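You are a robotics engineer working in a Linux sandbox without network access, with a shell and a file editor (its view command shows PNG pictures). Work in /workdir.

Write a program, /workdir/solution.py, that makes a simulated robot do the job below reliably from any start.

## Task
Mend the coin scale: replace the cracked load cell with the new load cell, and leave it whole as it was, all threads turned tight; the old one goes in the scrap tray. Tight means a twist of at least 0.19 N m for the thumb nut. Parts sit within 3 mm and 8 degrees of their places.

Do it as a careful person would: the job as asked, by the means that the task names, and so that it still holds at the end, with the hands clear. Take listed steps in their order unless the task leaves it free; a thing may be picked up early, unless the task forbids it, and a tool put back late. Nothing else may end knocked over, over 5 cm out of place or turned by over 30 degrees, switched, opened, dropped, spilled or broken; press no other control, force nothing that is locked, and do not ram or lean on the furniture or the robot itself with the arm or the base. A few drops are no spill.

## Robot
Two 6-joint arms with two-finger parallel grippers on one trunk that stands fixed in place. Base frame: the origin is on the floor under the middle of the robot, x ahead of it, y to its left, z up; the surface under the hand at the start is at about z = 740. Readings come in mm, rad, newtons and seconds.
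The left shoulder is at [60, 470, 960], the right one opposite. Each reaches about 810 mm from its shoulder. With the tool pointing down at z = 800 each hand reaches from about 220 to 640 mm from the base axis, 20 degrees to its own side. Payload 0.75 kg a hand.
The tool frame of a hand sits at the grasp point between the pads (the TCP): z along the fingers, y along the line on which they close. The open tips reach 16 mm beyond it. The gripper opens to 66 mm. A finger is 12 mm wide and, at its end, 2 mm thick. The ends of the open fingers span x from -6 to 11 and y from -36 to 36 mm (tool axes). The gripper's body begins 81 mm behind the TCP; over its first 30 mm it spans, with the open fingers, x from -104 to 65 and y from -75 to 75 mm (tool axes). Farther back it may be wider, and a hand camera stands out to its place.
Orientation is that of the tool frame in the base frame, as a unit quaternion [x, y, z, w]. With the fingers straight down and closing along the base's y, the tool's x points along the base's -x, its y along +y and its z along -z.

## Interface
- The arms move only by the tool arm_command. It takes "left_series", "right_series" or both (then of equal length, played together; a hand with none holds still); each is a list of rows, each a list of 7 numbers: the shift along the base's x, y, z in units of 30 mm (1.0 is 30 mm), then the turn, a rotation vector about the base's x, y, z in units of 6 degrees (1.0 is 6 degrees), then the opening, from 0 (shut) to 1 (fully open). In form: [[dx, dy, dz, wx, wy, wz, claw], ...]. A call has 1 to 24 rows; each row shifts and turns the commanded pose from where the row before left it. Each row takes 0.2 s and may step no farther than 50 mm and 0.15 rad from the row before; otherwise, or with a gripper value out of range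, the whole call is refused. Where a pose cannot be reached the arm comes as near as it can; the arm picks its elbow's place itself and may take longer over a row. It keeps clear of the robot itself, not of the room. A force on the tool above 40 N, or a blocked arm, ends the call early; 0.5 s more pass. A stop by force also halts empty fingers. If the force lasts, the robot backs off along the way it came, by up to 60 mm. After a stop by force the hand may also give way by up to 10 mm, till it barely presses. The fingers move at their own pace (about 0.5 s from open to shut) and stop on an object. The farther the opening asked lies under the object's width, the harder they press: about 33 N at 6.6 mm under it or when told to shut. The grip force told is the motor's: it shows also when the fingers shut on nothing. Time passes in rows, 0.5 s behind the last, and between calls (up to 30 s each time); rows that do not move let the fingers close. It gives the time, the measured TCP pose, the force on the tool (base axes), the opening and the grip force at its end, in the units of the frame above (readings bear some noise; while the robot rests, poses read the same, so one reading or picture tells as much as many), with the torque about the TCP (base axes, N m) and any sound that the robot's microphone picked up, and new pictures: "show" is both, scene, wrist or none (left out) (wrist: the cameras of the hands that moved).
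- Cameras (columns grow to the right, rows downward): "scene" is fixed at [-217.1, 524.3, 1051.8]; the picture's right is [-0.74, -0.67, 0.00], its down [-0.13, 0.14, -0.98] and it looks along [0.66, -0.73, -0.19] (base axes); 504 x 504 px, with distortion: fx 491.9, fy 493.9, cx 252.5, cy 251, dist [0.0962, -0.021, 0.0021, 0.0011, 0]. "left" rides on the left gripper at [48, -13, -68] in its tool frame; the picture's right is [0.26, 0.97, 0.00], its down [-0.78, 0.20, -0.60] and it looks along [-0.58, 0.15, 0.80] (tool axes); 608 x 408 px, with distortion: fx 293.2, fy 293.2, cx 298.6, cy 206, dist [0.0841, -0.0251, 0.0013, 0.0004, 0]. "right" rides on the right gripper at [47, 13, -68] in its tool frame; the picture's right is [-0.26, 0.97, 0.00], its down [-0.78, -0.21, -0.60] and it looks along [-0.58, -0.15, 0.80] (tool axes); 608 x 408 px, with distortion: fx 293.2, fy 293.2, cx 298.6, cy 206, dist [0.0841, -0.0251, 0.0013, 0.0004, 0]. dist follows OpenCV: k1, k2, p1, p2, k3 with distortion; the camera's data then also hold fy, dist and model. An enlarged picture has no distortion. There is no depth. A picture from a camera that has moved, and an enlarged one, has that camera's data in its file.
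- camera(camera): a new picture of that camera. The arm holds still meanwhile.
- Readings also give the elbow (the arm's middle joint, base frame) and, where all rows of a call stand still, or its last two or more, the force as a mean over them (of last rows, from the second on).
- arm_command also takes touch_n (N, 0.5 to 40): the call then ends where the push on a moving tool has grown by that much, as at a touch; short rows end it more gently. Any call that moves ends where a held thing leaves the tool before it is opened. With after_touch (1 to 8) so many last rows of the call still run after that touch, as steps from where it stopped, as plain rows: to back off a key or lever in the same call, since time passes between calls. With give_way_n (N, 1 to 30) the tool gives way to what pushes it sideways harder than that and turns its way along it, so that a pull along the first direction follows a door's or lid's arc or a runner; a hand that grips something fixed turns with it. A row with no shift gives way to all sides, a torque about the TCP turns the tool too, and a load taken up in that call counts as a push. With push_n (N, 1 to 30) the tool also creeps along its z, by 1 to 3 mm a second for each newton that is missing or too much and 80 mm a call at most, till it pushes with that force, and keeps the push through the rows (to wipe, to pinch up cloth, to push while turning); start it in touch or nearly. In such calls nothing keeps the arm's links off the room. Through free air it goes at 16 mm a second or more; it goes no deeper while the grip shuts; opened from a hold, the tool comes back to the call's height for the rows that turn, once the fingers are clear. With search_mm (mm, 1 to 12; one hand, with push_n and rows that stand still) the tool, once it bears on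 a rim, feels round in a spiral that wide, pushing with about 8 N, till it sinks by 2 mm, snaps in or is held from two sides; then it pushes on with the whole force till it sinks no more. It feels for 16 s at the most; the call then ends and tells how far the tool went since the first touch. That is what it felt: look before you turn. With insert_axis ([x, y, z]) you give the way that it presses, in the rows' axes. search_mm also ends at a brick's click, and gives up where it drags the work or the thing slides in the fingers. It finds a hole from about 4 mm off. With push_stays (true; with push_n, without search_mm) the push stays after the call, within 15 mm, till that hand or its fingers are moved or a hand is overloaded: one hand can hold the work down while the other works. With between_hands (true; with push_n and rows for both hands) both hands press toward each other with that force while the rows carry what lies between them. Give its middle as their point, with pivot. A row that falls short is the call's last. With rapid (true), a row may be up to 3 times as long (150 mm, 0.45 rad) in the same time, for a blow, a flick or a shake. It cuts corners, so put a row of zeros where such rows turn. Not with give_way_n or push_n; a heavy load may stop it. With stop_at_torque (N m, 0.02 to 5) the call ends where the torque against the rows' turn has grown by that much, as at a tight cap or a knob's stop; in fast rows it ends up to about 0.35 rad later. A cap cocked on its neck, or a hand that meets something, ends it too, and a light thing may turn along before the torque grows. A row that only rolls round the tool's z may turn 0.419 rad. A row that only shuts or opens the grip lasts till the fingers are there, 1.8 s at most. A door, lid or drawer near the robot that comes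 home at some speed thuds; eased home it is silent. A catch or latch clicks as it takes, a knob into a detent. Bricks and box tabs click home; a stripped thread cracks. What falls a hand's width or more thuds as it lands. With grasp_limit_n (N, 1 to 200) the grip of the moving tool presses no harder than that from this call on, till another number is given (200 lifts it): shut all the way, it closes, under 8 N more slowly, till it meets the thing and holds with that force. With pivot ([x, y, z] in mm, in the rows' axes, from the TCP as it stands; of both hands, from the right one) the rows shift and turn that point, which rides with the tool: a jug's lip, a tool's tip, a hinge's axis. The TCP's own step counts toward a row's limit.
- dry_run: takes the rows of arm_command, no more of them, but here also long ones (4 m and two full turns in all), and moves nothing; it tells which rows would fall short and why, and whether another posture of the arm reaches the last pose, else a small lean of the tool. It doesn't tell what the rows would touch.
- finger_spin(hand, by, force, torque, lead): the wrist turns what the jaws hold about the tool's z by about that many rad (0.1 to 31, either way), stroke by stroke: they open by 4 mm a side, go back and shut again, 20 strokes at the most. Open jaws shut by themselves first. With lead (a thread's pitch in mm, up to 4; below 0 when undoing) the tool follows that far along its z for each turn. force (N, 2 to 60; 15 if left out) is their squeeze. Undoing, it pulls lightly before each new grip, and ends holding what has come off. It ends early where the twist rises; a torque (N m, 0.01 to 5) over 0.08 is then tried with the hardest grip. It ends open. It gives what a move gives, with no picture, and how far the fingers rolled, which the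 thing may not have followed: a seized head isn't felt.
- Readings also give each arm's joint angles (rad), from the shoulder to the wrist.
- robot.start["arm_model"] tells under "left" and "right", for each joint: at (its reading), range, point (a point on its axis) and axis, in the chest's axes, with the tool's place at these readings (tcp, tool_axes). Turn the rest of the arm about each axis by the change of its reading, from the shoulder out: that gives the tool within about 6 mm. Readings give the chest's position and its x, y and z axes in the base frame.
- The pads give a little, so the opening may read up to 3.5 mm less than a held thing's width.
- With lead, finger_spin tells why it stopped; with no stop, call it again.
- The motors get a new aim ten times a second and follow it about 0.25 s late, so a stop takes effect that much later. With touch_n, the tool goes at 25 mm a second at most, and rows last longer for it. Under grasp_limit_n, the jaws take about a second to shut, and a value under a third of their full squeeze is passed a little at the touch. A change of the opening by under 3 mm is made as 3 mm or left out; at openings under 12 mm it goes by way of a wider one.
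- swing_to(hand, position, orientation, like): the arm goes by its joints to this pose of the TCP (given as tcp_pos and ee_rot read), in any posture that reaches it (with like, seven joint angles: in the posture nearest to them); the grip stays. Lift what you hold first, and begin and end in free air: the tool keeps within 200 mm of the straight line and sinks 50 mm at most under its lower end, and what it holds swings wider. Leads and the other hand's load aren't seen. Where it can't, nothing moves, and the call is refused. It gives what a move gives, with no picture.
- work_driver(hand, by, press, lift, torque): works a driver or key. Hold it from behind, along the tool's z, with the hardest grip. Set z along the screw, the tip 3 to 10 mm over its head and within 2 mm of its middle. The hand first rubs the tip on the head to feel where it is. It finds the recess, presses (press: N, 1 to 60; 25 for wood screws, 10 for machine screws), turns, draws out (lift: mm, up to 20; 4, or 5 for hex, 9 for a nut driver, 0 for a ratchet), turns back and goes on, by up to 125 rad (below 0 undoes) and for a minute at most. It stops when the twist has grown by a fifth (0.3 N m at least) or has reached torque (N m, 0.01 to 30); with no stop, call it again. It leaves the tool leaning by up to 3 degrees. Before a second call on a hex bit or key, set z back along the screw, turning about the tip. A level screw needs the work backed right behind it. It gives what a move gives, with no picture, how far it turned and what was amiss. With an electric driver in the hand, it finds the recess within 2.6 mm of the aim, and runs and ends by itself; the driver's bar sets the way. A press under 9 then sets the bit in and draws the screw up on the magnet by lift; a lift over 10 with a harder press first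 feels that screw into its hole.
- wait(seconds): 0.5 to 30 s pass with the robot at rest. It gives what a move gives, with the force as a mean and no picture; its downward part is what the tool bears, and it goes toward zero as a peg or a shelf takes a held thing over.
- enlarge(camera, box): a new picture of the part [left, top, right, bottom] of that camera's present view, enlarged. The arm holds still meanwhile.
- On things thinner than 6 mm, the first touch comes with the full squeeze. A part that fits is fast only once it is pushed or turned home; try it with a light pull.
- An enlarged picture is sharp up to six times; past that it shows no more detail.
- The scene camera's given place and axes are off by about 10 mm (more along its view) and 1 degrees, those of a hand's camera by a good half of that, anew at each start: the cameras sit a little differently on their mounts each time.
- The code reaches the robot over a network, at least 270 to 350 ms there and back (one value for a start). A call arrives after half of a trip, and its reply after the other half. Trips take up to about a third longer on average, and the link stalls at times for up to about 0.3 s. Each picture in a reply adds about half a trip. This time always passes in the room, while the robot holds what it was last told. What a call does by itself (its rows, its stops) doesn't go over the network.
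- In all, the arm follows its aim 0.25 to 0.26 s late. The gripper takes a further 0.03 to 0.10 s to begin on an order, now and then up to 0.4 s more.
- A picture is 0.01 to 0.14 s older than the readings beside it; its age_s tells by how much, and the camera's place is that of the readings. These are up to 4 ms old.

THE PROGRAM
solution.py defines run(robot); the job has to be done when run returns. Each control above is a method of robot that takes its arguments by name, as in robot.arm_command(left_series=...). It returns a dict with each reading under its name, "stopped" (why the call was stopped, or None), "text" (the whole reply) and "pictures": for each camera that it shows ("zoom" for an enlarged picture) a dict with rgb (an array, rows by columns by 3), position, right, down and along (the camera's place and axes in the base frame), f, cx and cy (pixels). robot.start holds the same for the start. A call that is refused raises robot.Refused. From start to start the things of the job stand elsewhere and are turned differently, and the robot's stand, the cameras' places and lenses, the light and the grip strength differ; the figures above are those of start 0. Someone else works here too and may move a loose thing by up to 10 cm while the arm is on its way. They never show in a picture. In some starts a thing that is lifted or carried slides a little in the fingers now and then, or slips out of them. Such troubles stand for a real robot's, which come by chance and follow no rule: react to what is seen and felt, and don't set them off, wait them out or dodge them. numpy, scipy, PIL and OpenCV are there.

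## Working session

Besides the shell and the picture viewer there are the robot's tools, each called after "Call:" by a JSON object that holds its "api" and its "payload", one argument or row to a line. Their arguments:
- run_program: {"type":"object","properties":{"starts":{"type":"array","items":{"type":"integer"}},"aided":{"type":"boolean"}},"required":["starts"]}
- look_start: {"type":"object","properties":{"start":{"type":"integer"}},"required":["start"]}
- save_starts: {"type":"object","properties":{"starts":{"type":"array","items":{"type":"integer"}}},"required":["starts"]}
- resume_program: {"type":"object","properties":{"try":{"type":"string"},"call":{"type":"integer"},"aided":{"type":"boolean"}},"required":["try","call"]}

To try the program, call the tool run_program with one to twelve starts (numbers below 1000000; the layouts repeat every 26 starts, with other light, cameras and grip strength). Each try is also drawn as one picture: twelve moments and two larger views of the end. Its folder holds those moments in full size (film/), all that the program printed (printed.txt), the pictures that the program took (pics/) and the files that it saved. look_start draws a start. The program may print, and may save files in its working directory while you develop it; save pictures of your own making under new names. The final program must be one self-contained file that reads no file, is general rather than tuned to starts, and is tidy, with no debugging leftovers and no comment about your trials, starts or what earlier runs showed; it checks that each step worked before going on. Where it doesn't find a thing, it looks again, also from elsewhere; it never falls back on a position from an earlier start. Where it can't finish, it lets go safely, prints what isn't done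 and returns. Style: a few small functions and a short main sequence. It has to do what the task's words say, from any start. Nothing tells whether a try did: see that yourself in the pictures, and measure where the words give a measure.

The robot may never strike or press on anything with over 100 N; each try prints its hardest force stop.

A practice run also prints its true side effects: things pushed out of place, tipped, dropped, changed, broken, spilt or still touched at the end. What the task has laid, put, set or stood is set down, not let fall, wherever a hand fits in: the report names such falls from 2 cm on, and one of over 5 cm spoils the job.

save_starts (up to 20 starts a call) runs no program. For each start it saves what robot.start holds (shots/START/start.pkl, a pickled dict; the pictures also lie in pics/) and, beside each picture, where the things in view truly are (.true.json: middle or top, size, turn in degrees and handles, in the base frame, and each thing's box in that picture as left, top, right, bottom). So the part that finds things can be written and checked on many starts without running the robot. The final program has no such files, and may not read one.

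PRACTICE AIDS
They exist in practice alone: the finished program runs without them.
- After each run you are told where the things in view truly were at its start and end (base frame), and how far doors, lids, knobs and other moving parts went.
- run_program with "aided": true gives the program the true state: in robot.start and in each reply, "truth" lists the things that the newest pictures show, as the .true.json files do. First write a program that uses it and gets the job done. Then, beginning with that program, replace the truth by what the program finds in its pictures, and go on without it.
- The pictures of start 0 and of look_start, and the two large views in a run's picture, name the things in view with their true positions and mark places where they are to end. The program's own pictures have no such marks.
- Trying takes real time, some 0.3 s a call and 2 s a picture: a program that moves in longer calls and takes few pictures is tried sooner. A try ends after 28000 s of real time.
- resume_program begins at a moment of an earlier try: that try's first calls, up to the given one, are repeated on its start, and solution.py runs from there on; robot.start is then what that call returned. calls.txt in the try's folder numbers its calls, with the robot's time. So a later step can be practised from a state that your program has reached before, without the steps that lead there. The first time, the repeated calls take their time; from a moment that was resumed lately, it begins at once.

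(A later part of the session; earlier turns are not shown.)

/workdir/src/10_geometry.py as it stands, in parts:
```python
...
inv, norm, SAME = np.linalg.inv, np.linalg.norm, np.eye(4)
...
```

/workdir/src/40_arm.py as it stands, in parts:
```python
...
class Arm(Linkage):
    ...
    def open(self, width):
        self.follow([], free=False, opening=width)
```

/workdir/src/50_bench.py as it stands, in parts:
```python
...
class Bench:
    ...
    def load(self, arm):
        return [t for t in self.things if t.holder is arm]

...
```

Call:
{"api": "run_program", "payload": {
  "starts": [100,101,102,103,104,105,106,107,108,109,110,111]
}}

```text
start 100: the program ran to its end; ended at 863 s after 443 calls; force stops 0; side effects: none; picture: runs/032_start100/film.png
truly, at the start (base frame, mm): new load cell middle [376.0, 313.0, 769.0], turned -151.0 degrees; clamp plate middle [458.0, 152.0, 803.0], turned -90.0 degrees; scoop carrier middle [458.0, 55.0, 809.0], turned -90.0 degrees; coin scoop middle [458.0, 55.0, 825.0], turned -90.0 degrees; thumb nut middle [430.0, 152.0, 814.0], turned -90.0 degrees; thumb nut middle [486.0, 152.0, 814.0], turned -90.0 degrees; cracked load cell middle [458.0, 107.0, 793.0], turned -90.0 degrees; scrap top [343.0, -170.0, 753.0], turned -90.0 degrees; scrap tray middle [343.0, -170.0, 764.0], turned -90.0 degrees; repair job board middle [413.0, 80.0, 747.0], turned -90.0 degrees; coin scale base middle [458.0, 80.0, 783.0], turned -90.0 degrees; leaflet middle [710.0, 155.0, 873.0], turned -87.0 degrees
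truly, at the end (base frame, mm): new load cell middle [458.0, 107.0, 793.0], turned -90.0 degrees; clamp plate middle [458.0, 151.0, 803.0], turned -90.0 degrees; coin scoop middle [459.0, 54.0, 825.0], turned -89.0 degrees; thumb nut middle [430.0, 152.0, 814.0], turned 76.0 degrees; thumb nut middle [486.0, 152.0, 815.0], turned 174.0 degrees; cracked load cell middle [344.0, -169.0, 769.0], turned -90.0 degrees; scrap top [344.0, -170.0, 753.0], turned -90.0 degrees; scrap tray middle [344.0, -170.0, 764.0], turned -90.0 degrees

start 101: the program ran to its end; ended at 1125 s after 537 calls; force stops 0; side effects: none; picture: runs/032_start101/film.png
truly, at the start (base frame, mm): new load cell middle [413.0, 212.0, 765.0], turned 177.0 degrees; clamp plate middle [458.0, 52.0, 803.0], turned -90.0 degrees; scoop carrier middle [458.0, -45.0, 809.0], turned -90.0 degrees; coin scoop middle [458.0, -45.0, 825.0], turned -90.0 degrees; thumb nut middle [430.0, 52.0, 814.0], turned -90.0 degrees; thumb nut middle [486.0, 52.0, 814.0], turned -90.0 degrees; cracked load cell middle [458.0, 7.0, 793.0], turned -90.0 degrees; scrap top [343.0, -270.0, 753.0], turned -90.0 degrees; scrap tray middle [343.0, -270.0, 764.0], turned -90.0 degrees; repair job board middle [413.0, -20.0, 747.0], turned -90.0 degrees; coin scale base middle [458.0, -20.0, 783.0], turned -90.0 degrees; leaflet middle [704.0, 64.0, 873.0], turned -93.0 degrees
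truly, at the end (base frame, mm): new load cell middle [460.0, 6.0, 793.0], turned -91.0 degrees; clamp plate middle [460.0, 51.0, 803.0], turned -90.0 degrees; scoop carrier middle [459.0, -46.0, 809.0], turned -89.0 degrees; coin scoop middle [459.0, -45.0, 825.0], turned -89.0 degrees; thumb nut middle [432.0, 51.0, 814.0], turned 56.0 degrees; thumb nut middle [488.0, 51.0, 815.0], turned -180.0 degrees; cracked load cell middle [343.0, -271.0, 769.0], turned -90.0 degrees; scrap top [344.0, -270.0, 753.0], turned -90.0 degrees; scrap tray middle [344.0, -270.0, 764.0], turned -90.0 degrees
Trouble: the thumb nut does not lie as it did.

start 102: the program ran to its end; ended at 1010 s after 491 calls; force stops 0; side effects: none; picture: runs/032_start102/film.png
truly, at the start (base frame, mm): new load cell middle [302.0, 184.0, 765.0], turned 38.0 degrees; clamp plate middle [458.0, 52.0, 803.0], turned -90.0 degrees; scoop carrier middle [458.0, -45.0, 809.0], turned -90.0 degrees; coin scoop middle [458.0, -45.0, 825.0], turned -90.0 degrees; thumb nut middle [430.0, 52.0, 814.0], turned -90.0 degrees; thumb nut middle [486.0, 52.0, 814.0], turned -90.0 degrees; cracked load cell middle [458.0, 7.0, 793.0], turned -90.0 degrees; scrap top [343.0, -270.0, 753.0], turned -90.0 degrees; coin scale base middle [458.0, -20.0, 783.0], turned -90.0 degrees; repair job board middle [413.0, -20.0, 747.0], turned -90.0 degrees; scrap tray middle [343.0, -270.0, 764.0], turned -90.0 degrees; leaflet middle [704.0, 0.0, 873.0], turned -97.0 degrees
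truly, at the end (base frame, mm): new load cell middle [459.0, 7.0, 793.0], turned -90.0 degrees; clamp plate middle [459.0, 52.0, 803.0], turned -90.0 degrees; coin scoop middle [460.0, -45.0, 825.0], turned -91.0 degrees; thumb nut middle [431.0, 52.0, 814.0], turned 78.0 degrees; thumb nut middle [487.0, 52.0, 814.0], turned 75.0 degrees; cracked load cell middle [344.0, -270.0, 769.0], turned -90.0 degrees; scrap top [344.0, -270.0, 753.0], turned -90.0 degrees; scrap tray middle [344.0, -270.0, 764.0], turned -90.0 degrees

start 103: the program ran to its end; ended at 1119 s after 510 calls; force stops 0; side effects: none; picture: runs/032_start103/film.png
truly, at the start (base frame, mm): new load cell middle [413.0, 191.0, 765.0], turned -87.0 degrees; clamp plate middle [458.0, 52.0, 803.0], turned -90.0 degrees; coin scoop middle [458.0, -45.0, 825.0], turned -90.0 degrees; thumb nut middle [430.0, 52.0, 814.0], turned -90.0 degrees; thumb nut middle [486.0, 52.0, 814.0], turned -90.0 degrees; cracked load cell middle [458.0, 7.0, 793.0], turned -90.0 degrees; scrap top [343.0, -270.0, 753.0], turned -90.0 degrees; scrap tray middle [343.0, -270.0, 764.0], turned -90.0 degrees; coin scale base middle [458.0, -20.0, 783.0], turned -90.0 degrees; repair job board middle [413.0, -20.0, 747.0], turned -90.0 degrees; leaflet middle [725.0, -52.0, 873.0], turned -89.0 degrees
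truly, at the end (base frame, mm): new load cell middle [456.0, 8.0, 793.0], turned -90.0 degrees; clamp plate middle [455.0, 53.0, 803.0], turned -89.0 degrees; coin scoop middle [456.0, -43.0, 825.0], turned -90.0 degrees; thumb nut middle [427.0, 53.0, 814.0], turned 86.0 degrees; thumb nut middle [483.0, 54.0, 815.0], turned -151.0 degrees; cracked load cell middle [343.0, -271.0, 769.0], turned -90.0 degrees; scrap top [343.0, -269.0, 753.0], turned -90.0 degrees; scrap tray middle [343.0, -269.0, 764.0], turned -90.0 degrees
Trouble: the thumb nut is not in the fingers.

start 104: the program ran to its end; ended at 1046 s after 493 calls; force stops 0; side effects: none; picture: runs/032_start104/film.png
truly, at the start (base frame, mm): new load cell middle [348.0, 221.0, 769.0], turned -78.0 degrees; clamp plate middle [458.0, 52.0, 803.0], turned -90.0 degrees; scoop carrier middle [458.0, -45.0, 809.0], turned -90.0 degrees; coin scoop middle [458.0, -45.0, 825.0], turned -90.0 degrees; thumb nut middle [430.0, 52.0, 814.0], turned -90.0 degrees; thumb nut middle [486.0, 52.0, 814.0], turned -90.0 degrees; cracked load cell middle [458.0, 7.0, 793.0], turned -90.0 degrees; scrap top [343.0, -270.0, 753.0], turned -90.0 degrees; coin scale base middle [458.0, -20.0, 783.0], turned -90.0 degrees; repair job board middle [413.0, -20.0, 747.0], turned -90.0 degrees; scrap tray middle [343.0, -270.0, 764.0], turned -90.0 degrees; leaflet middle [700.0, -14.0, 873.0], turned -86.0 degrees
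truly, at the end (base frame, mm): new load cell middle [459.0, 6.0, 793.0], turned -90.0 degrees; clamp plate middle [459.0, 51.0, 803.0], turned -90.0 degrees; scoop carrier middle [459.0, -46.0, 809.0], turned -91.0 degrees; coin scoop middle [460.0, -45.0, 825.0], turned -91.0 degrees; thumb nut middle [431.0, 51.0, 814.0], turned 67.0 degrees; thumb nut middle [487.0, 51.0, 814.0], turned 80.0 degrees; cracked load cell middle [344.0, -274.0, 769.0], turned -90.0 degrees; scrap tray middle [344.0, -270.0, 764.0], turned -90.0 degrees

start 105: the program ran to its end; ended at 926 s after 532 calls; force stops 0; side effects: none; picture: runs/032_start105/film.png
truly, at the start (base frame, mm): new load cell middle [344.0, 306.0, 765.0], turned -174.0 degrees; clamp plate middle [508.0, 152.0, 803.0], turned -90.0 degrees; scoop carrier middle [508.0, 55.0, 809.0], turned -90.0 degrees; coin scoop middle [508.0, 55.0, 825.0], turned -90.0 degrees; thumb nut middle [480.0, 152.0, 814.0], turned -90.0 degrees; thumb nut middle [536.0, 152.0, 814.0], turned -90.0 degrees; cracked load cell middle [508.0, 107.0, 793.0], turned -90.0 degrees; scrap top [393.0, -170.0, 753.0], turned -90.0 degrees; scrap tray middle [393.0, -170.0, 764.0], turned -90.0 degrees; repair job board middle [463.0, 80.0, 747.0], turned -90.0 degrees; coin scale base middle [508.0, 80.0, 783.0], turned -90.0 degrees; leaflet middle [741.0, 176.0, 873.0], turned -96.0 degrees
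truly, at the end (base frame, mm): new load cell middle [506.0, 108.0, 794.0], turned -91.0 degrees; clamp plate middle [506.0, 153.0, 804.0], turned -90.0 degrees; scoop carrier middle [505.0, 56.0, 809.0], turned -90.0 degrees; coin scoop middle [506.0, 55.0, 826.0], turned -90.0 degrees; thumb nut middle [478.0, 153.0, 814.0], turned 26.0 degrees; thumb nut middle [534.0, 153.0, 815.0], turned -92.0 degrees; cracked load cell middle [392.0, -168.0, 769.0], turned -90.0 degrees; scrap top [393.0, -170.0, 753.0], turned -90.0 degrees; scrap tray middle [393.0, -170.0, 764.0], turned -90.0 degrees

start 106: the program ran to its end; ended at 1420 s after 657 calls; force stops 0; side effects: none; picture: runs/032_start106/film.png
truly, at the start (base frame, mm): new load cell middle [494.0, 94.0, 765.0], turned -79.0 degrees; clamp plate middle [508.0, -48.0, 803.0], turned -90.0 degrees; scoop carrier middle [508.0, -145.0, 809.0], turned -90.0 degrees; coin scoop middle [508.0, -145.0, 825.0], turned -90.0 degrees; thumb nut middle [480.0, -48.0, 814.0], turned -90.0 degrees; thumb nut middle [536.0, -48.0, 814.0], turned -90.0 degrees; cracked load cell middle [508.0, -93.0, 793.0], turned -90.0 degrees; scrap top [393.0, -370.0, 753.0], turned -90.0 degrees; scrap tray middle [393.0, -370.0, 764.0], turned -90.0 degrees; repair job board middle [463.0, -120.0, 747.0], turned -90.0 degrees; coin scale base middle [508.0, -120.0, 783.0], turned -90.0 degrees
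truly, at the end (base frame, mm): new load cell middle [508.0, -92.0, 793.0], turned -90.0 degrees; clamp plate middle [507.0, -46.0, 803.0], turned -90.0 degrees; scoop carrier middle [508.0, -143.0, 809.0], turned -91.0 degrees; coin scoop middle [508.0, -143.0, 825.0], turned -91.0 degrees; thumb nut middle [479.0, -47.0, 814.0], turned -13.0 degrees; thumb nut middle [535.0, -46.0, 814.0], turned 121.0 degrees; cracked load cell middle [392.0, -374.0, 769.0], turned -91.0 degrees; scrap top [394.0, -369.0, 753.0], turned -90.0 degrees; scrap tray middle [394.0, -369.0, 764.0], turned -90.0 degrees; repair job board middle [463.0, -119.0, 747.0], turned -90.0 degrees
Trouble: the new load cell does not lie as it did.
Trouble: the new load cell is not in the fingers.

start 107: the program ran to its end; ended at 850 s after 410 calls; force stops 0; side effects: none; picture: runs/032_start107/film.png
truly, at the start (base frame, mm): new load cell middle [441.0, 256.0, 765.0], turned -151.0 degrees; clamp plate middle [458.0, 102.0, 803.0], turned -90.0 degrees; scoop carrier middle [458.0, 5.0, 809.0], turned -90.0 degrees; coin scoop middle [458.0, 5.0, 825.0], turned -90.0 degrees; thumb nut middle [430.0, 102.0, 814.0], turned -90.0 degrees; thumb nut middle [486.0, 102.0, 814.0], turned -90.0 degrees; cracked load cell middle [458.0, 57.0, 793.0], turned -90.0 degrees; scrap top [343.0, -220.0, 753.0], turned -90.0 degrees; scrap tray middle [343.0, -220.0, 764.0], turned -90.0 degrees; repair job board middle [413.0, 30.0, 747.0], turned -90.0 degrees; coin scale base middle [458.0, 30.0, 783.0], turned -90.0 degrees; leaflet middle [712.0, 79.0, 873.0], turned -88.0 degrees
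truly, at the end (base frame, mm): new load cell middle [458.0, 57.0, 793.0], turned -89.0 degrees; clamp plate middle [458.0, 101.0, 803.0], turned -90.0 degrees; scoop carrier middle [458.0, 5.0, 809.0], turned -89.0 degrees; coin scoop middle [458.0, 5.0, 825.0], turned -89.0 degrees; thumb nut middle [430.0, 102.0, 814.0], turned 118.0 degrees; thumb nut middle [486.0, 102.0, 814.0], turned 141.0 degrees; scrap tray middle [344.0, -220.0, 764.0], turned -90.0 degrees

start 108: the program ran to its end; ended at 1269 s after 613 calls; force stops 0; side effects: none; picture: runs/032_start108/film.png
truly, at the start (base frame, mm): new load cell middle [466.0, 110.0, 765.0], turned -66.0 degrees; clamp plate middle [508.0, -48.0, 803.0], turned -90.0 degrees; scoop carrier middle [508.0, -145.0, 809.0], turned -90.0 degrees; coin scoop middle [508.0, -145.0, 825.0], turned -90.0 degrees; thumb nut middle [480.0, -48.0, 814.0], turned -90.0 degrees; thumb nut middle [536.0, -48.0, 814.0], turned -90.0 degrees; cracked load cell middle [508.0, -93.0, 793.0], turned -90.0 degrees; scrap top [393.0, -370.0, 753.0], turned -90.0 degrees; scrap tray middle [393.0, -370.0, 764.0], turned -90.0 degrees; repair job board middle [463.0, -120.0, 747.0], turned -90.0 degrees; coin scale base middle [508.0, -120.0, 783.0], turned -90.0 degrees; leaflet middle [743.0, -81.0, 873.0], turned -91.0 degrees
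truly, at the end (base frame, mm): new load cell middle [508.0, -91.0, 793.0], turned -90.0 degrees; clamp plate middle [507.0, -46.0, 803.0], turned -90.0 degrees; scoop carrier middle [508.0, -143.0, 809.0], turned -90.0 degrees; coin scoop middle [509.0, -143.0, 825.0], turned -90.0 degrees; thumb nut middle [479.0, -47.0, 814.0], turned -90.0 degrees; thumb nut middle [535.0, -46.0, 815.0], turned -144.0 degrees; cracked load cell middle [393.0, -367.0, 769.0], turned -90.0 degrees; scrap top [395.0, -369.0, 753.0], turned -90.0 degrees; scrap tray middle [395.0, -369.0, 764.0], turned -90.0 degrees

start 109: the program ran to its end; ended at 1224 s after 564 calls; force stops 0; side effects: none; picture: runs/032_start109/film.png
truly, at the start (base frame, mm): new load cell middle [468.0, 210.0, 765.0], turned 108.0 degrees; clamp plate middle [458.0, 52.0, 803.0], turned -90.0 degrees; scoop carrier middle [458.0, -45.0, 809.0], turned -90.0 degrees; coin scoop middle [458.0, -45.0, 825.0], turned -90.0 degrees; thumb nut middle [430.0, 52.0, 814.0], turned -90.0 degrees; thumb nut middle [486.0, 52.0, 814.0], turned -90.0 degrees; cracked load cell middle [458.0, 7.0, 793.0], turned -90.0 degrees; scrap top [343.0, -270.0, 753.0], turned -90.0 degrees; coin scale base middle [458.0, -20.0, 783.0], turned -90.0 degrees; repair job board middle [413.0, -20.0, 747.0], turned -90.0 degrees; scrap tray middle [343.0, -270.0, 764.0], turned -90.0 degrees; leaflet middle [697.0, 58.0, 873.0], turned -95.0 degrees
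truly, at the end (base frame, mm): new load cell middle [460.0, 6.0, 793.0], turned -90.0 degrees; clamp plate middle [460.0, 51.0, 803.0], turned -90.0 degrees; coin scoop middle [461.0, -45.0, 825.0], turned -90.0 degrees; thumb nut middle [432.0, 51.0, 814.0], turned 60.0 degrees; thumb nut middle [488.0, 51.0, 815.0], turned 109.0 degrees; cracked load cell middle [345.0, -271.0, 769.0], turned -91.0 degrees; scrap top [344.0, -270.0, 753.0], turned -90.0 degrees; scrap tray middle [344.0, -270.0, 764.0], turned -90.0 degrees
Trouble: the thumb nut is not in the fingers.
Trouble: the thumb nut does not lie as it did.

start 110: the program ran to its end; ended at 1347 s after 650 calls; force stops 0; side effects: none; picture: runs/032_start110/film.png
truly, at the start (base frame, mm): new load cell middle [370.0, 145.0, 765.0], turned -12.0 degrees; clamp plate middle [458.0, 2.0, 803.0], turned -90.0 degrees; coin scoop middle [458.0, -95.0, 825.0], turned -90.0 degrees; thumb nut middle [430.0, 2.0, 814.0], turned -90.0 degrees; thumb nut middle [486.0, 2.0, 814.0], turned -90.0 degrees; cracked load cell middle [458.0, -43.0, 793.0], turned -90.0 degrees; scrap top [343.0, -320.0, 753.0], turned -90.0 degrees; coin scale base middle [458.0, -70.0, 783.0], turned -90.0 degrees; repair job board middle [413.0, -70.0, 747.0], turned -90.0 degrees; scrap tray middle [343.0, -320.0, 764.0], turned -90.0 degrees; leaflet middle [719.0, -70.0, 873.0], turned -89.0 degrees
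truly, at the end (base frame, mm): new load cell middle [458.0, -43.0, 793.0], turned -90.0 degrees; clamp plate middle [458.0, 1.0, 803.0], turned -90.0 degrees; coin scoop middle [458.0, -95.0, 825.0], turned -90.0 degrees; thumb nut middle [430.0, 2.0, 814.0], turned -20.0 degrees; thumb nut middle [486.0, 2.0, 815.0], turned 134.0 degrees; cracked load cell middle [342.0, -322.0, 769.0], turned -90.0 degrees; scrap top [344.0, -320.0, 753.0], turned -90.0 degrees; scrap tray middle [344.0, -320.0, 764.0], turned -90.0 degrees

start 111: the program ran to its end; ended at 1266 s after 576 calls; force stops 0; side effects: none; picture: runs/032_start111/film.png
truly, at the start (base frame, mm): new load cell middle [383.0, 193.0, 765.0], turned 149.0 degrees; clamp plate middle [458.0, 52.0, 803.0], turned -90.0 degrees; scoop carrier middle [458.0, -45.0, 809.0], turned -90.0 degrees; coin scoop middle [458.0, -45.0, 825.0], turned -90.0 degrees; thumb nut middle [430.0, 52.0, 814.0], turned -90.0 degrees; thumb nut middle [486.0, 52.0, 814.0], turned -90.0 degrees; cracked load cell middle [458.0, 7.0, 793.0], turned -90.0 degrees; scrap top [343.0, -270.0, 753.0], turned -90.0 degrees; coin scale base middle [458.0, -20.0, 783.0], turned -90.0 degrees; repair job board middle [413.0, -20.0, 747.0], turned -90.0 degrees; scrap tray middle [343.0, -270.0, 764.0], turned -90.0 degrees
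truly, at the end (base frame, mm): new load cell middle [460.0, 5.0, 793.0], turned -90.0 degrees; clamp plate middle [460.0, 50.0, 803.0], turned -90.0 degrees; coin scoop middle [460.0, -46.0, 825.0], turned -90.0 degrees; thumb nut middle [432.0, 51.0, 814.0], turned 9.0 degrees; thumb nut middle [488.0, 51.0, 815.0], turned 37.0 degrees; cracked load cell middle [343.0, -275.0, 769.0], turned -91.0 degrees; scrap tray middle [344.0, -271.0, 764.0], turned -90.0 degrees
Trouble: the thumb nut is not in the fingers.
Trouble: the clamp plate does not lie as it did.
Trouble: the new load cell does not lie as it did.
```

```bash
cd /workdir; cat tools/last.py; python3 tools/last.py 032; ls runs/032_start107 runs/032_start107/film; cat runs/032_start107/printed.txt
```

```text
"""last.py runprefix : the last picture that the program took in each try"""
import sys,glob,os,cv2,numpy as np
ims=[]
for d in sorted(glob.glob(f'/workdir/runs/{sys.argv[1]}*'),key=lambda d:int(d.split('start')[-1])):
    f=sorted(glob.glob(d+'/pics/*.png'),key=lambda f:int(os.path.basename(f).split('_')[0]))[-1]
    im=cv2.resize(cv2.imread(f),(500,336),interpolation=cv2.INTER_AREA);t=d.split('_')[-1]
    cv2.putText(im,t,(5,20),0,0.6,(0,0,0),4);cv2.putText(im,t,(5,20),0,0.6,(0,255,255),1);ims.append(im)
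while len(ims)%3: ims.append(ims[0]*0)
cv2.imwrite('/workdir/tmp/a.png',np.vstack([np.hstack(ims[i:i+3]) for i in range(0,len(ims),3)]))
runs/032_start107:
calls.txt
film
film.png
pics
printed.txt
solution.py

runs/032_start107/film:
00_0s.png
01_38s.png
02_70s.png
03_112s.png
04_142s.png
05_201s.png
06_255s.png
07_366s.png
08_454s.png
09_631s.png
10_746s.png
11_850s.png
```

View /workdir/tmp/a.png

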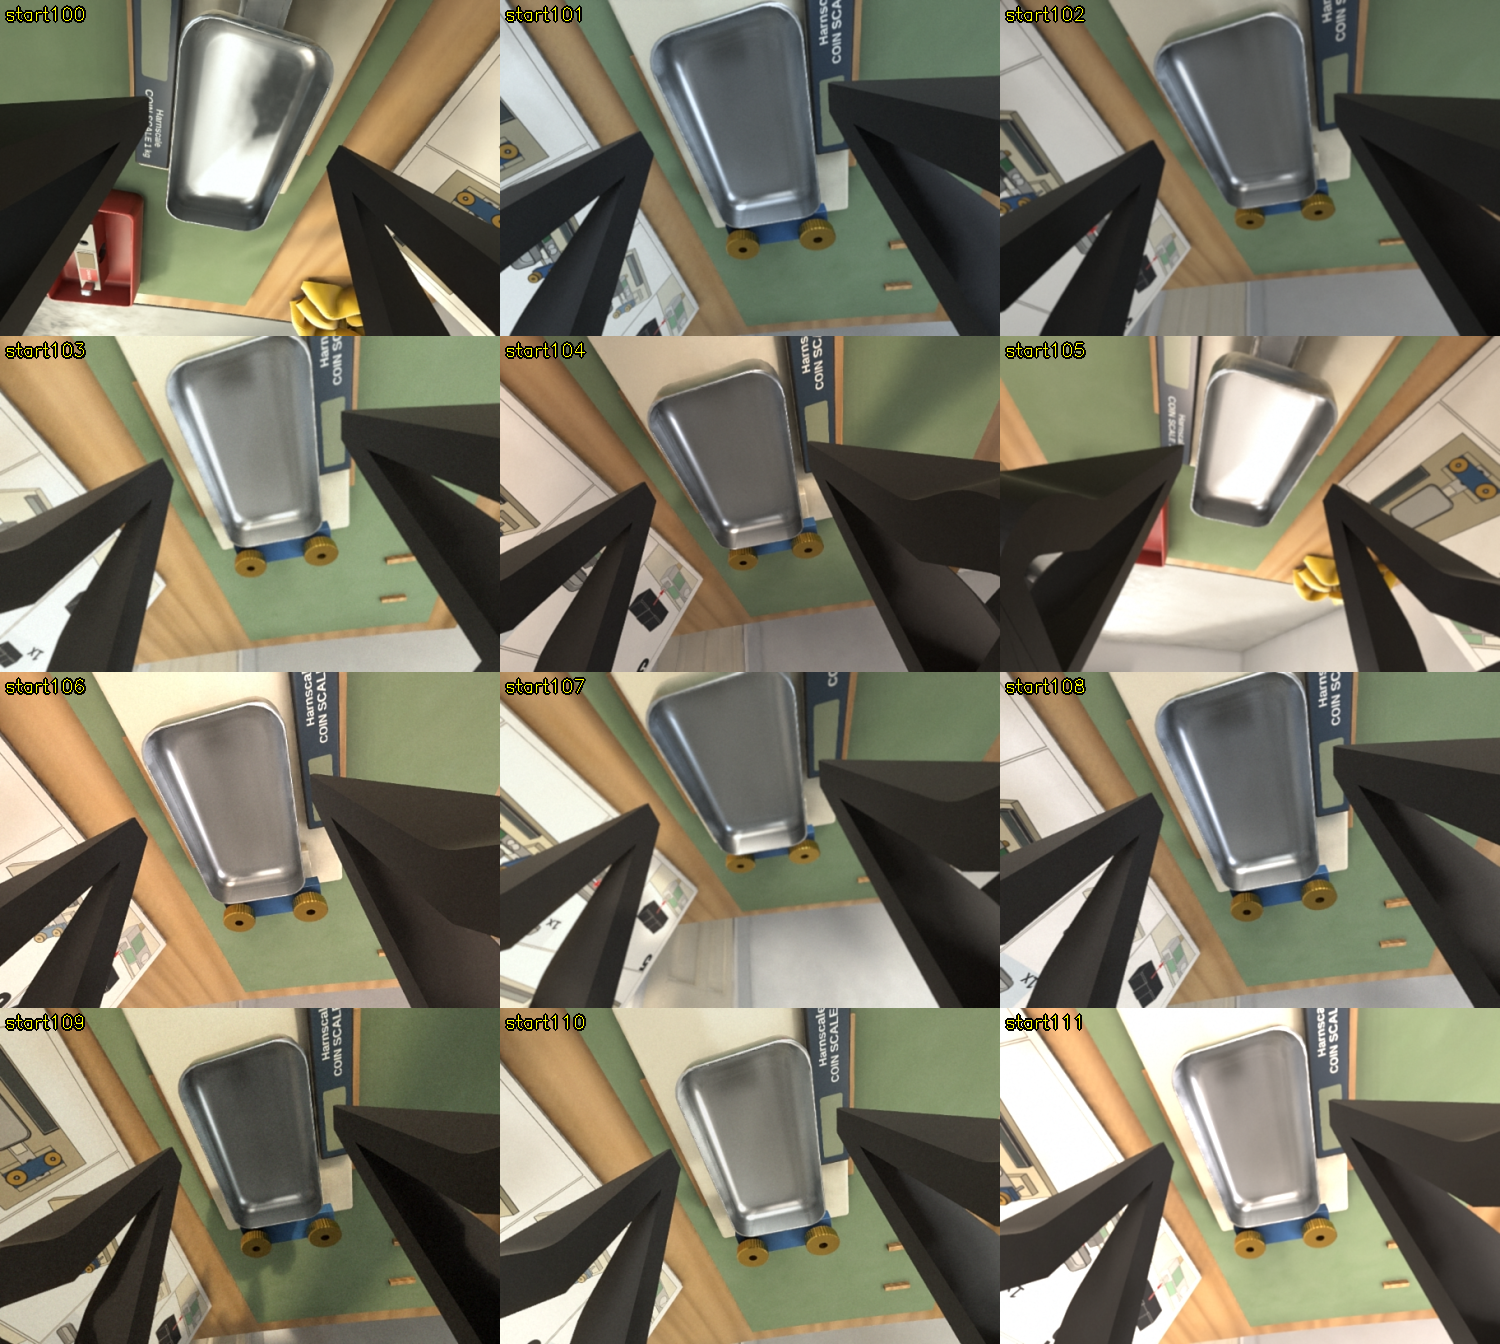

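View /workdir/runs/032_start107/film.png

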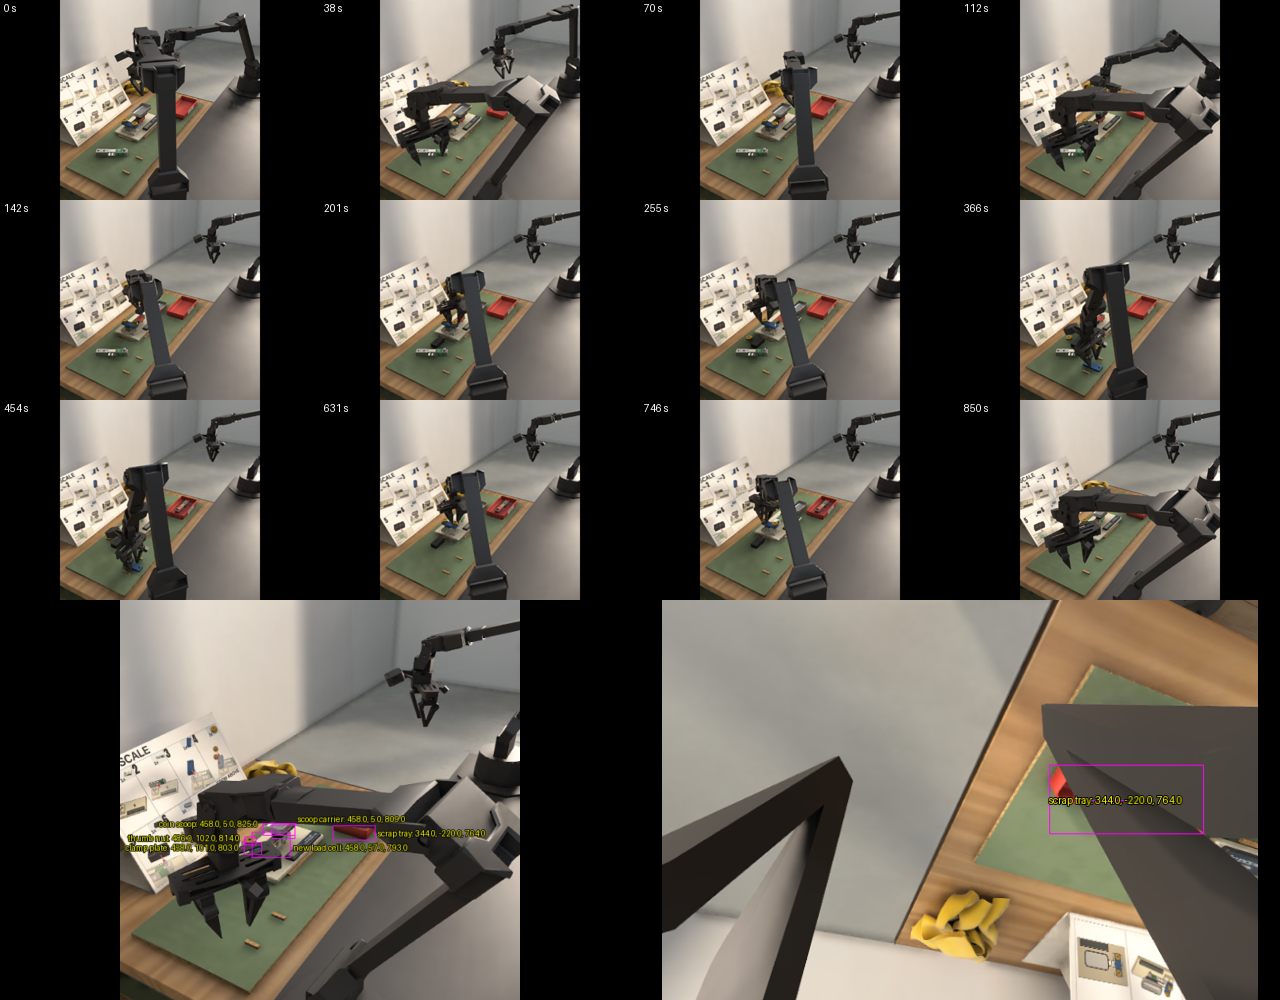

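```bash
cd /workdir; python3 -c "
import cv2,numpy as np
a=cv2.imread('runs/032_start107/film/10_746s.png');print(a.shape)
cv2.imwrite('tmp/b.png',cv2.resize(a[170:370,140:400],None,fx=4,fy=4,interpolation=cv2.INTER_CUBIC))"; cmp solution.py runs/032_start107/solution.py && echo same; for s in 100 101 102 103 104 105 106 107 108 109 110 111; do echo $s: $(cat runs/032_start$s/printed.txt | tr '\n' ' '); done; head -3 runs/032_start107/calls.txt; grep -c . runs/032_start107/calls.txt
```

```text
(400, 640, 3)
same
100:
101: Trouble: the thumb nut does not lie as it did.
102:
103: Trouble: the thumb nut is not in the fingers.
104:
105:
106: Trouble: the new load cell does not lie as it did. Trouble: the new load cell is not in the fingers.
107:
108:
109: Trouble: the thumb nut is not in the fingers. Trouble: the thumb nut does not lie as it did.
110:
111: Trouble: the thumb nut is not in the fingers. Trouble: the clamp plate does not lie as it did. Trouble: the new load cell does not lie as it did.
1 5.0 s arm_command
2 10.1 s arm_command
3 14.4 s arm_command
410
```

View /workdir/tmp/b.png

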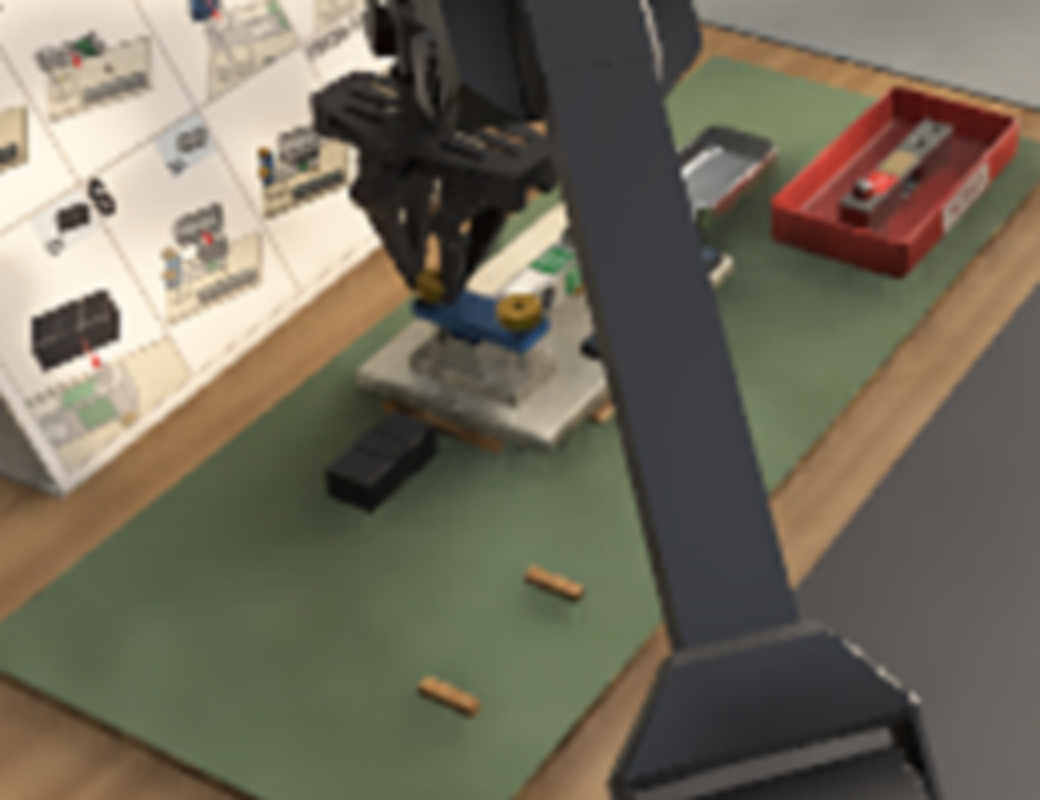

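```bash
cd /workdir; ls runs/032_start111/pics | head -6; cat $(ls runs/032_start111/pics/*.json | sed -n 30p) | head -c 600; echo; cat > tmp/ev.py <<'E'
import glob,json,os,numpy as np
for s in (101,103,106,109,111):
    d=f'/workdir/runs/032_start{s}'
    fs=sorted(glob.glob(d+'/pics/*.json'),key=lambda f:int(os.path.basename(f).split('_')[0]))
    z=[]
    for f in fs:
        j=json.load(open(f))
        if 'position' in j and 'scene' not in f: z.append((os.path.basename(f)[:-5],round(j['position'][2])))
    print(s,len(z),[(n,h) for n,h in z[20:] if h>955])
E
python3 tmp/ev.py
```

```text
000_left.json
000_left.png
000_right.json
000_right.png
000_scene.json
000_scene.png
{"position": [466.0, -268.1, 883.2], "right": [0.9688, -0.2469, -0.0221], "down": [-0.2143, -0.879, 0.4259], "along": [-0.1245, -0.4079, -0.9045], "f": 293.2, "cx": 298.6, "cy": 206.0, "fy": 293.2, "dist": [0.0841, -0.0251, 0.0013, 0.0004, 0], "model": "radial", "age_s": 0.042}
101 202 [('428_left', 999), ('431_left', 997), ('433_left', 1001)]
103 198 [('318_left', 1005), ('320_left', 1005), ('322_left', 995)]
106 235 [('317_left', 973), ('319_left', 973), ('321_left', 972), ('360_right', 996), ('362_right', 997), ('364_right', 1004)]
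109 213 [('340_left', 1001), ('342_left', 1001), ('344_left', 1003), ('457_left', 1001), ('459_left', 1000), ('461_left', 1003)]
111 210 [('101_left', 1011), ('103_left', 1002), ('106_left', 994), ('274_left', 1004), ('276_left', 999), ('278_left', 1001), ('313_left', 1004), ('315_left', 999), ('317_left', 999)]
```

```bash
cd /workdir; cat > tmp/ev2.py <<'E'
import glob,json,os,numpy as np,cv2
rows=[]
for s,c in ((101,428),(103,318),(106,317),(106,360),(109,340),(109,457),(111,101),(111,274),(111,313)):
    d=f'/workdir/runs/032_start{s}'
    fs=sorted([f for f in glob.glob(d+'/pics/*.png') if 'zoom' not in f],key=lambda f:int(os.path.basename(f).split('_')[0]))
    k=[i for i,f in enumerate(fs) if int(os.path.basename(f).split('_')[0])==c][0]
    row=[]
    for f in (fs[k-3],fs[k-2],fs[k-1],fs[k],fs[k+3]):
        im=cv2.resize(cv2.imread(f),(360,242),interpolation=cv2.INTER_AREA);t=f'{s} '+os.path.basename(f)[:-4]
        cv2.putText(im,t,(5,18),0,0.55,(0,0,0),4);cv2.putText(im,t,(5,18),0,0.55,(0,255,255),1);row.append(im)
    rows.append(np.hstack(row))
cv2.imwrite('tmp/a.png',np.vstack(rows[:5]));cv2.imwrite('tmp/b.png',np.vstack(rows[5:]))
E
python3 tmp/ev2.py
```

```text
(no output)
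```

View /workdir/tmp/a.png

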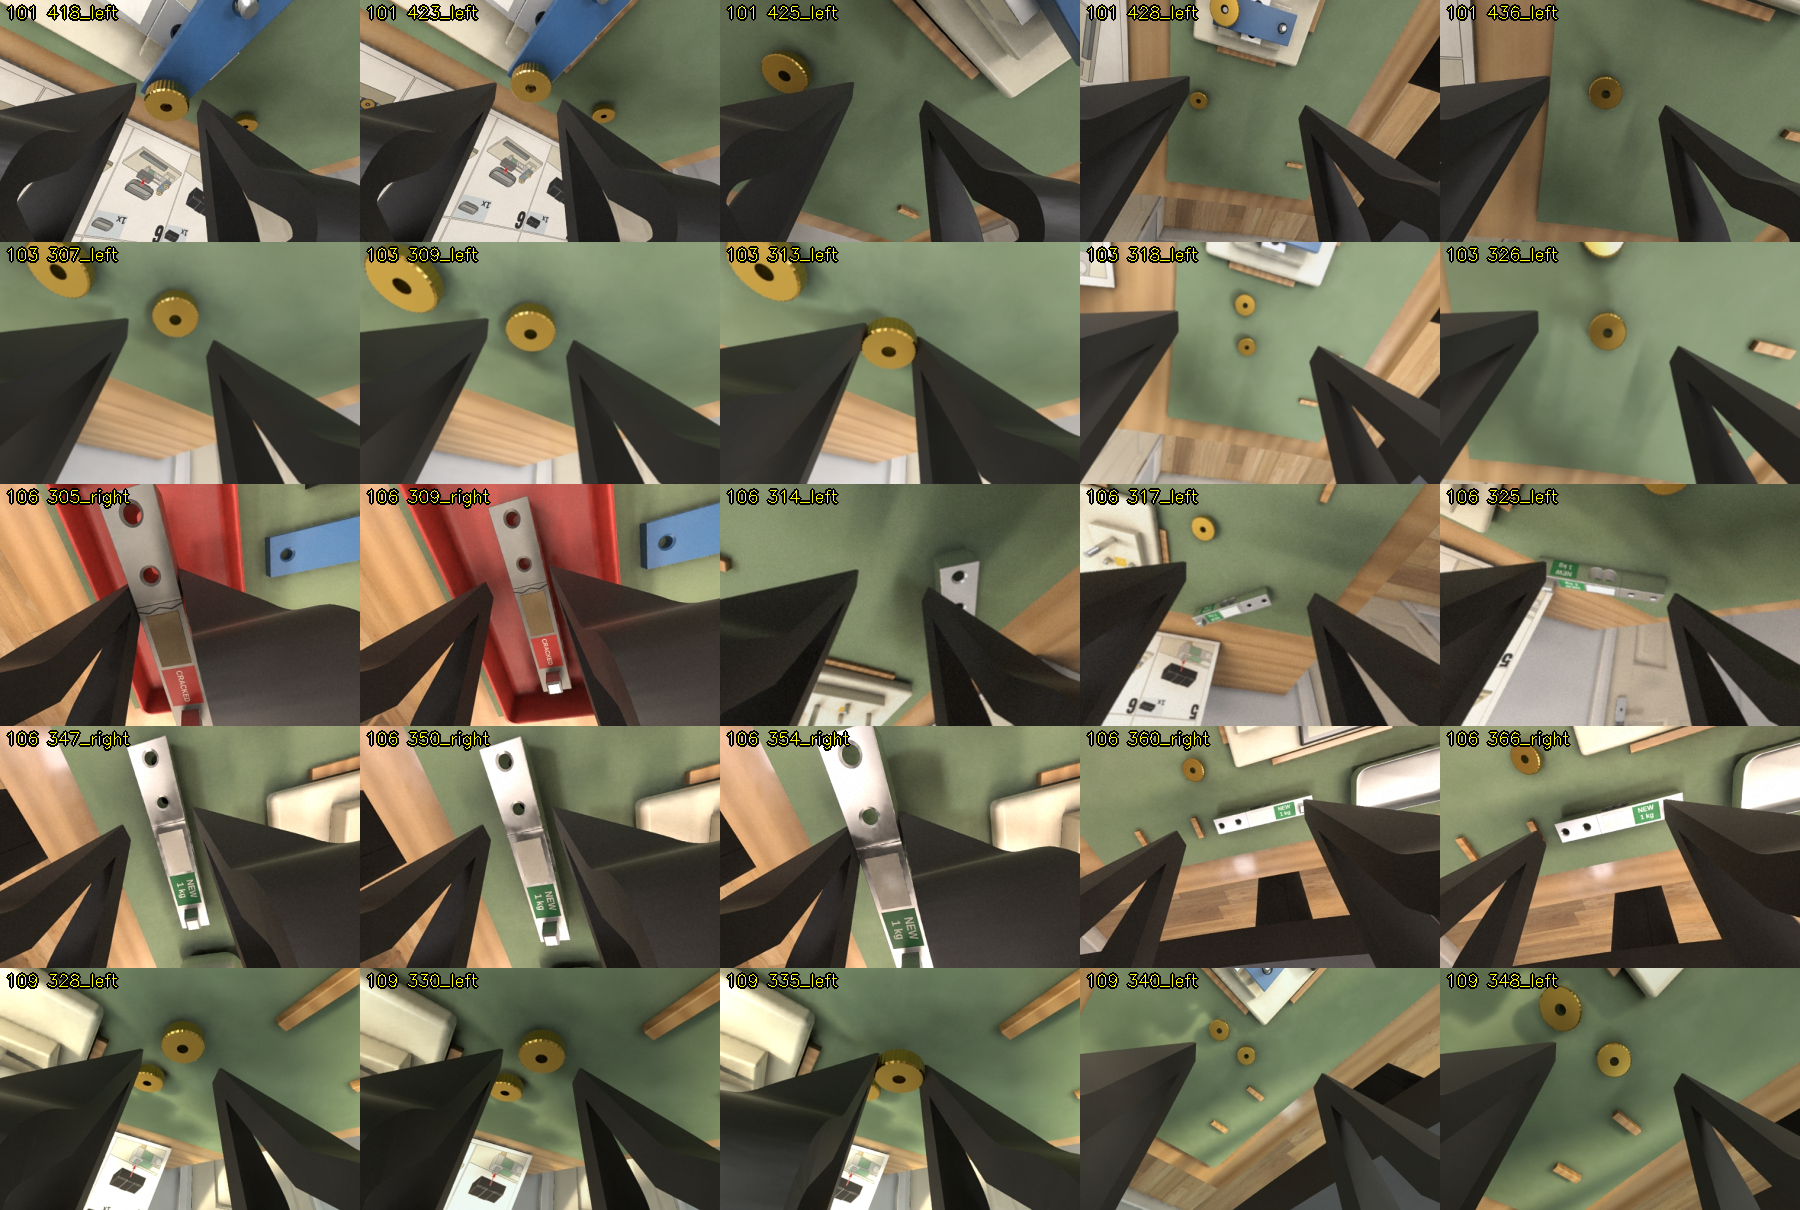

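View /workdir/tmp/b.png

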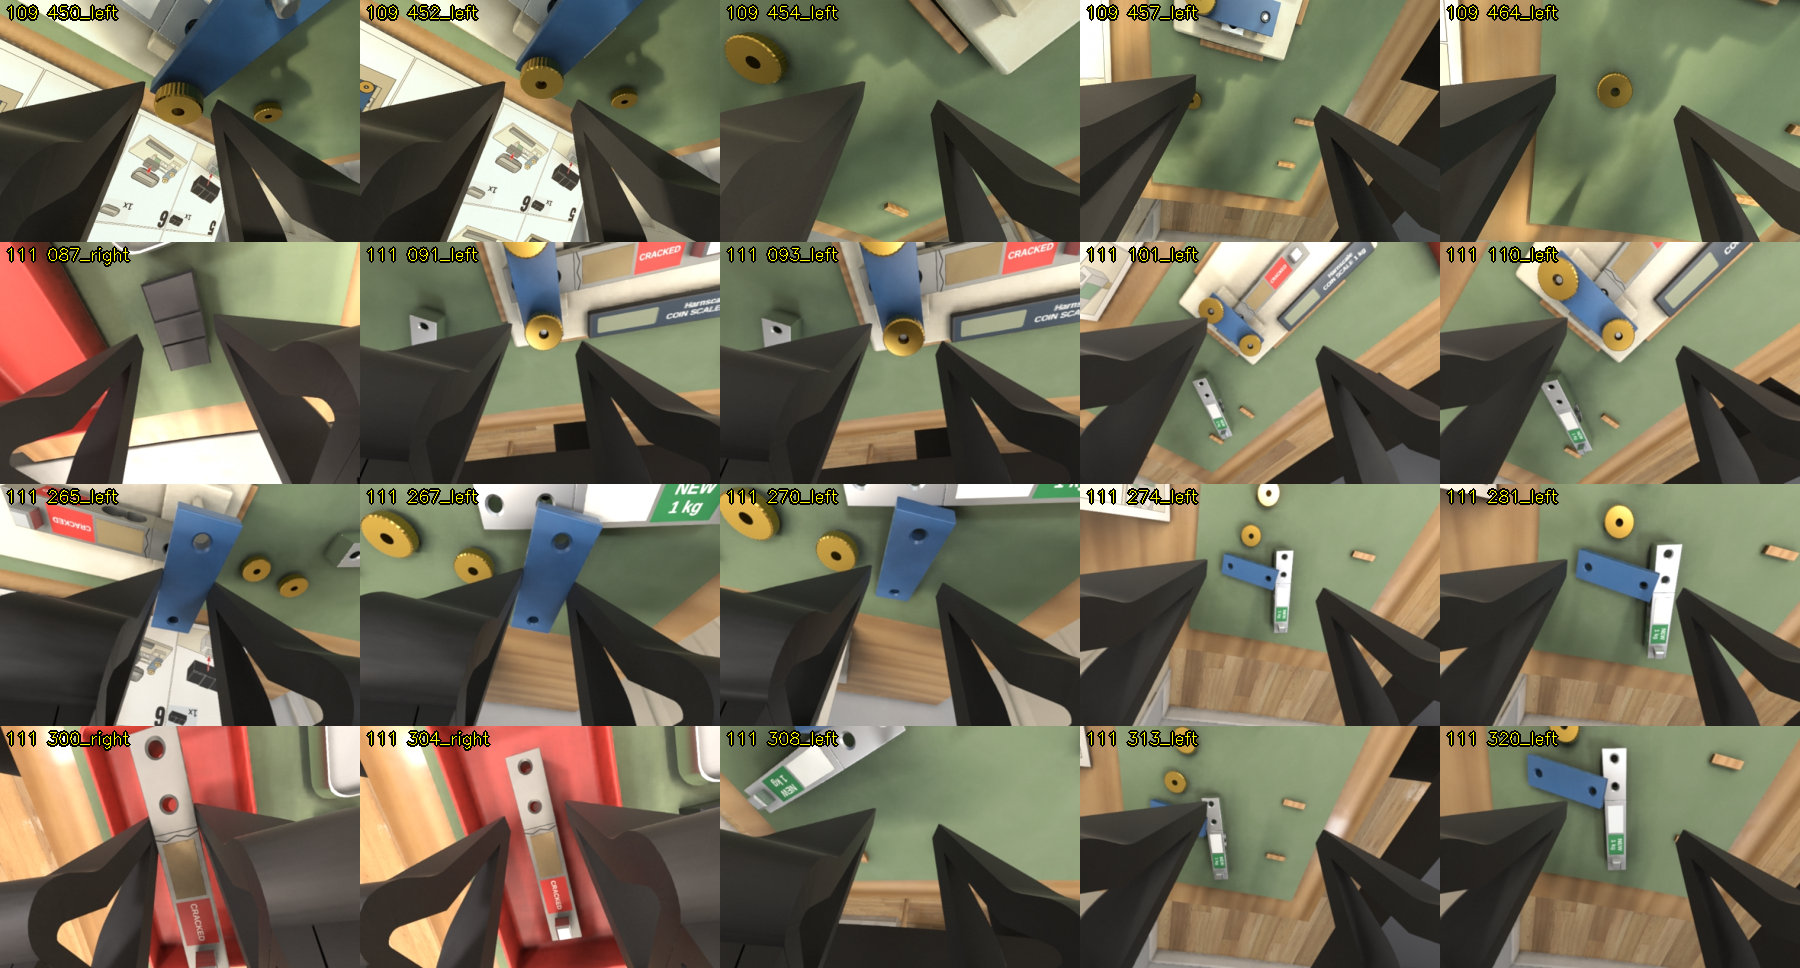

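```bash
cd /workdir; cat > tmp/ev3.py <<'E'
import glob,json,os,sys,numpy as np,cv2
s=int(sys.argv[1]);d=f'/workdir/runs/032_start{s}'
fs=sorted([f for f in glob.glob(d+'/pics/*.png') if 'zoom' not in f and 'scene' not in f],key=lambda f:int(os.path.basename(f).split('_')[0]))
for f in fs:
    n=int(os.path.basename(f).split('_')[0])
    if not int(sys.argv[2])<=n<=int(sys.argv[3]): continue
    j=json.load(open(f[:-3]+'json'));im=cv2.GaussianBlur(cv2.imread(f).astype(np.float32),(0,0),1)
    b,g,r=np.moveaxis(np.log(im+12),2,0);m=((g-b>0.6)&(g-r<-0.08)).astype(np.uint8)
    k,l,st,c=cv2.connectedComponentsWithStats(cv2.dilate(m,np.ones((5,5),np.uint8)));out=[]
    for i in range(1,k):
        if 300<st[i,4] and st[i,2]<140 and st[i,3]<140:
            ray=np.array(j['right'])*(c[i,0]-j['cx'])/j['f']+np.array(j['down'])*(c[i,1]-j['cy'])/j['f']+np.array(j['along'])
            p=np.array(j['position']);P=p+ray*(758-p[2])/ray[2]
            dist=np.linalg.norm(P-p);size=max(st[i,2],st[i,3])*dist/j['f']/np.linalg.norm(ray)
            if 20<size<40: out.append((int(P[0]),int(P[1])))
    if out: print(os.path.basename(f)[:-4],out,end=' | ')
E
python3 tmp/ev3.py 101 100 445
```

```text
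100_left [(475, 74)] | 111_left [(476, 73)] | 114_left [(475, 73)] | 119_left [(476, 73)] | 123_left [(475, 73)] | 129_left [(476, 73)] | 131_left [(532, 39)] | 133_left [(528, 38)] | 136_left [(464, 124)] | 141_left [(453, 130), (559, -49)] | 143_left [(471, 28)] | 205_left [(461, 132)] | 210_left [(461, 132)] | 215_left [(461, 132)] | 225_left [(424, 112)] | 229_left [(404, 129)] | 231_left [(412, 132), (459, 130)] | 234_left [(411, 132), (460, 130)] | 240_left [(412, 132), (459, 130)] | 267_left [(454, 145), (406, 142)] | 269_left [(455, 146), (407, 143)] | 274_left [(457, 148), (408, 145)] | 305_left [(503, 164)] | 307_left [(412, 132), (518, 165)] | 309_left [(411, 132), (518, 165)] | 315_left [(411, 132), (518, 165)] | 316_left [(411, 132), (518, 165)] | 318_left [(411, 132), (518, 165)] | 320_left [(411, 131), (516, 165)] | 322_left [(412, 132), (517, 165)] | 324_left [(412, 129), (514, 162)] | 326_left [(412, 129), (508, 160)] | 330_left [(425, 135), (508, 160)] | 333_left [(520, 167)] | 336_left [(520, 167)] | 340_left [(520, 167)] | 346_left [(521, 167)] | 348_left [(521, 167)] | 351_left [(520, 166)] | 355_left [(517, 165)] | 360_left [(517, 166)] | 364_left [(517, 166)] | 368_left [(517, 166)] | 372_left [(517, 166)] | 377_left [(517, 165)] | 381_left [(517, 166)] | 386_left [(518, 166)] | 390_left [(517, 166)] | 395_left [(517, 165)] | 400_left [(517, 165)] | 405_left [(516, 165)] | 410_left [(517, 165)] | 414_left [(517, 166)] | 418_left [(517, 165)] | 423_left [(521, 167)] | 425_left [(519, 172)] | 428_left [(499, 55), (520, 171)] | 431_left [(514, 165)] | 433_left [(512, 177)] | 436_left [(519, 171)] | 438_left [(515, 165)] | 440_left [(510, 174)] | 443_left [(518, 173)] | 
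```

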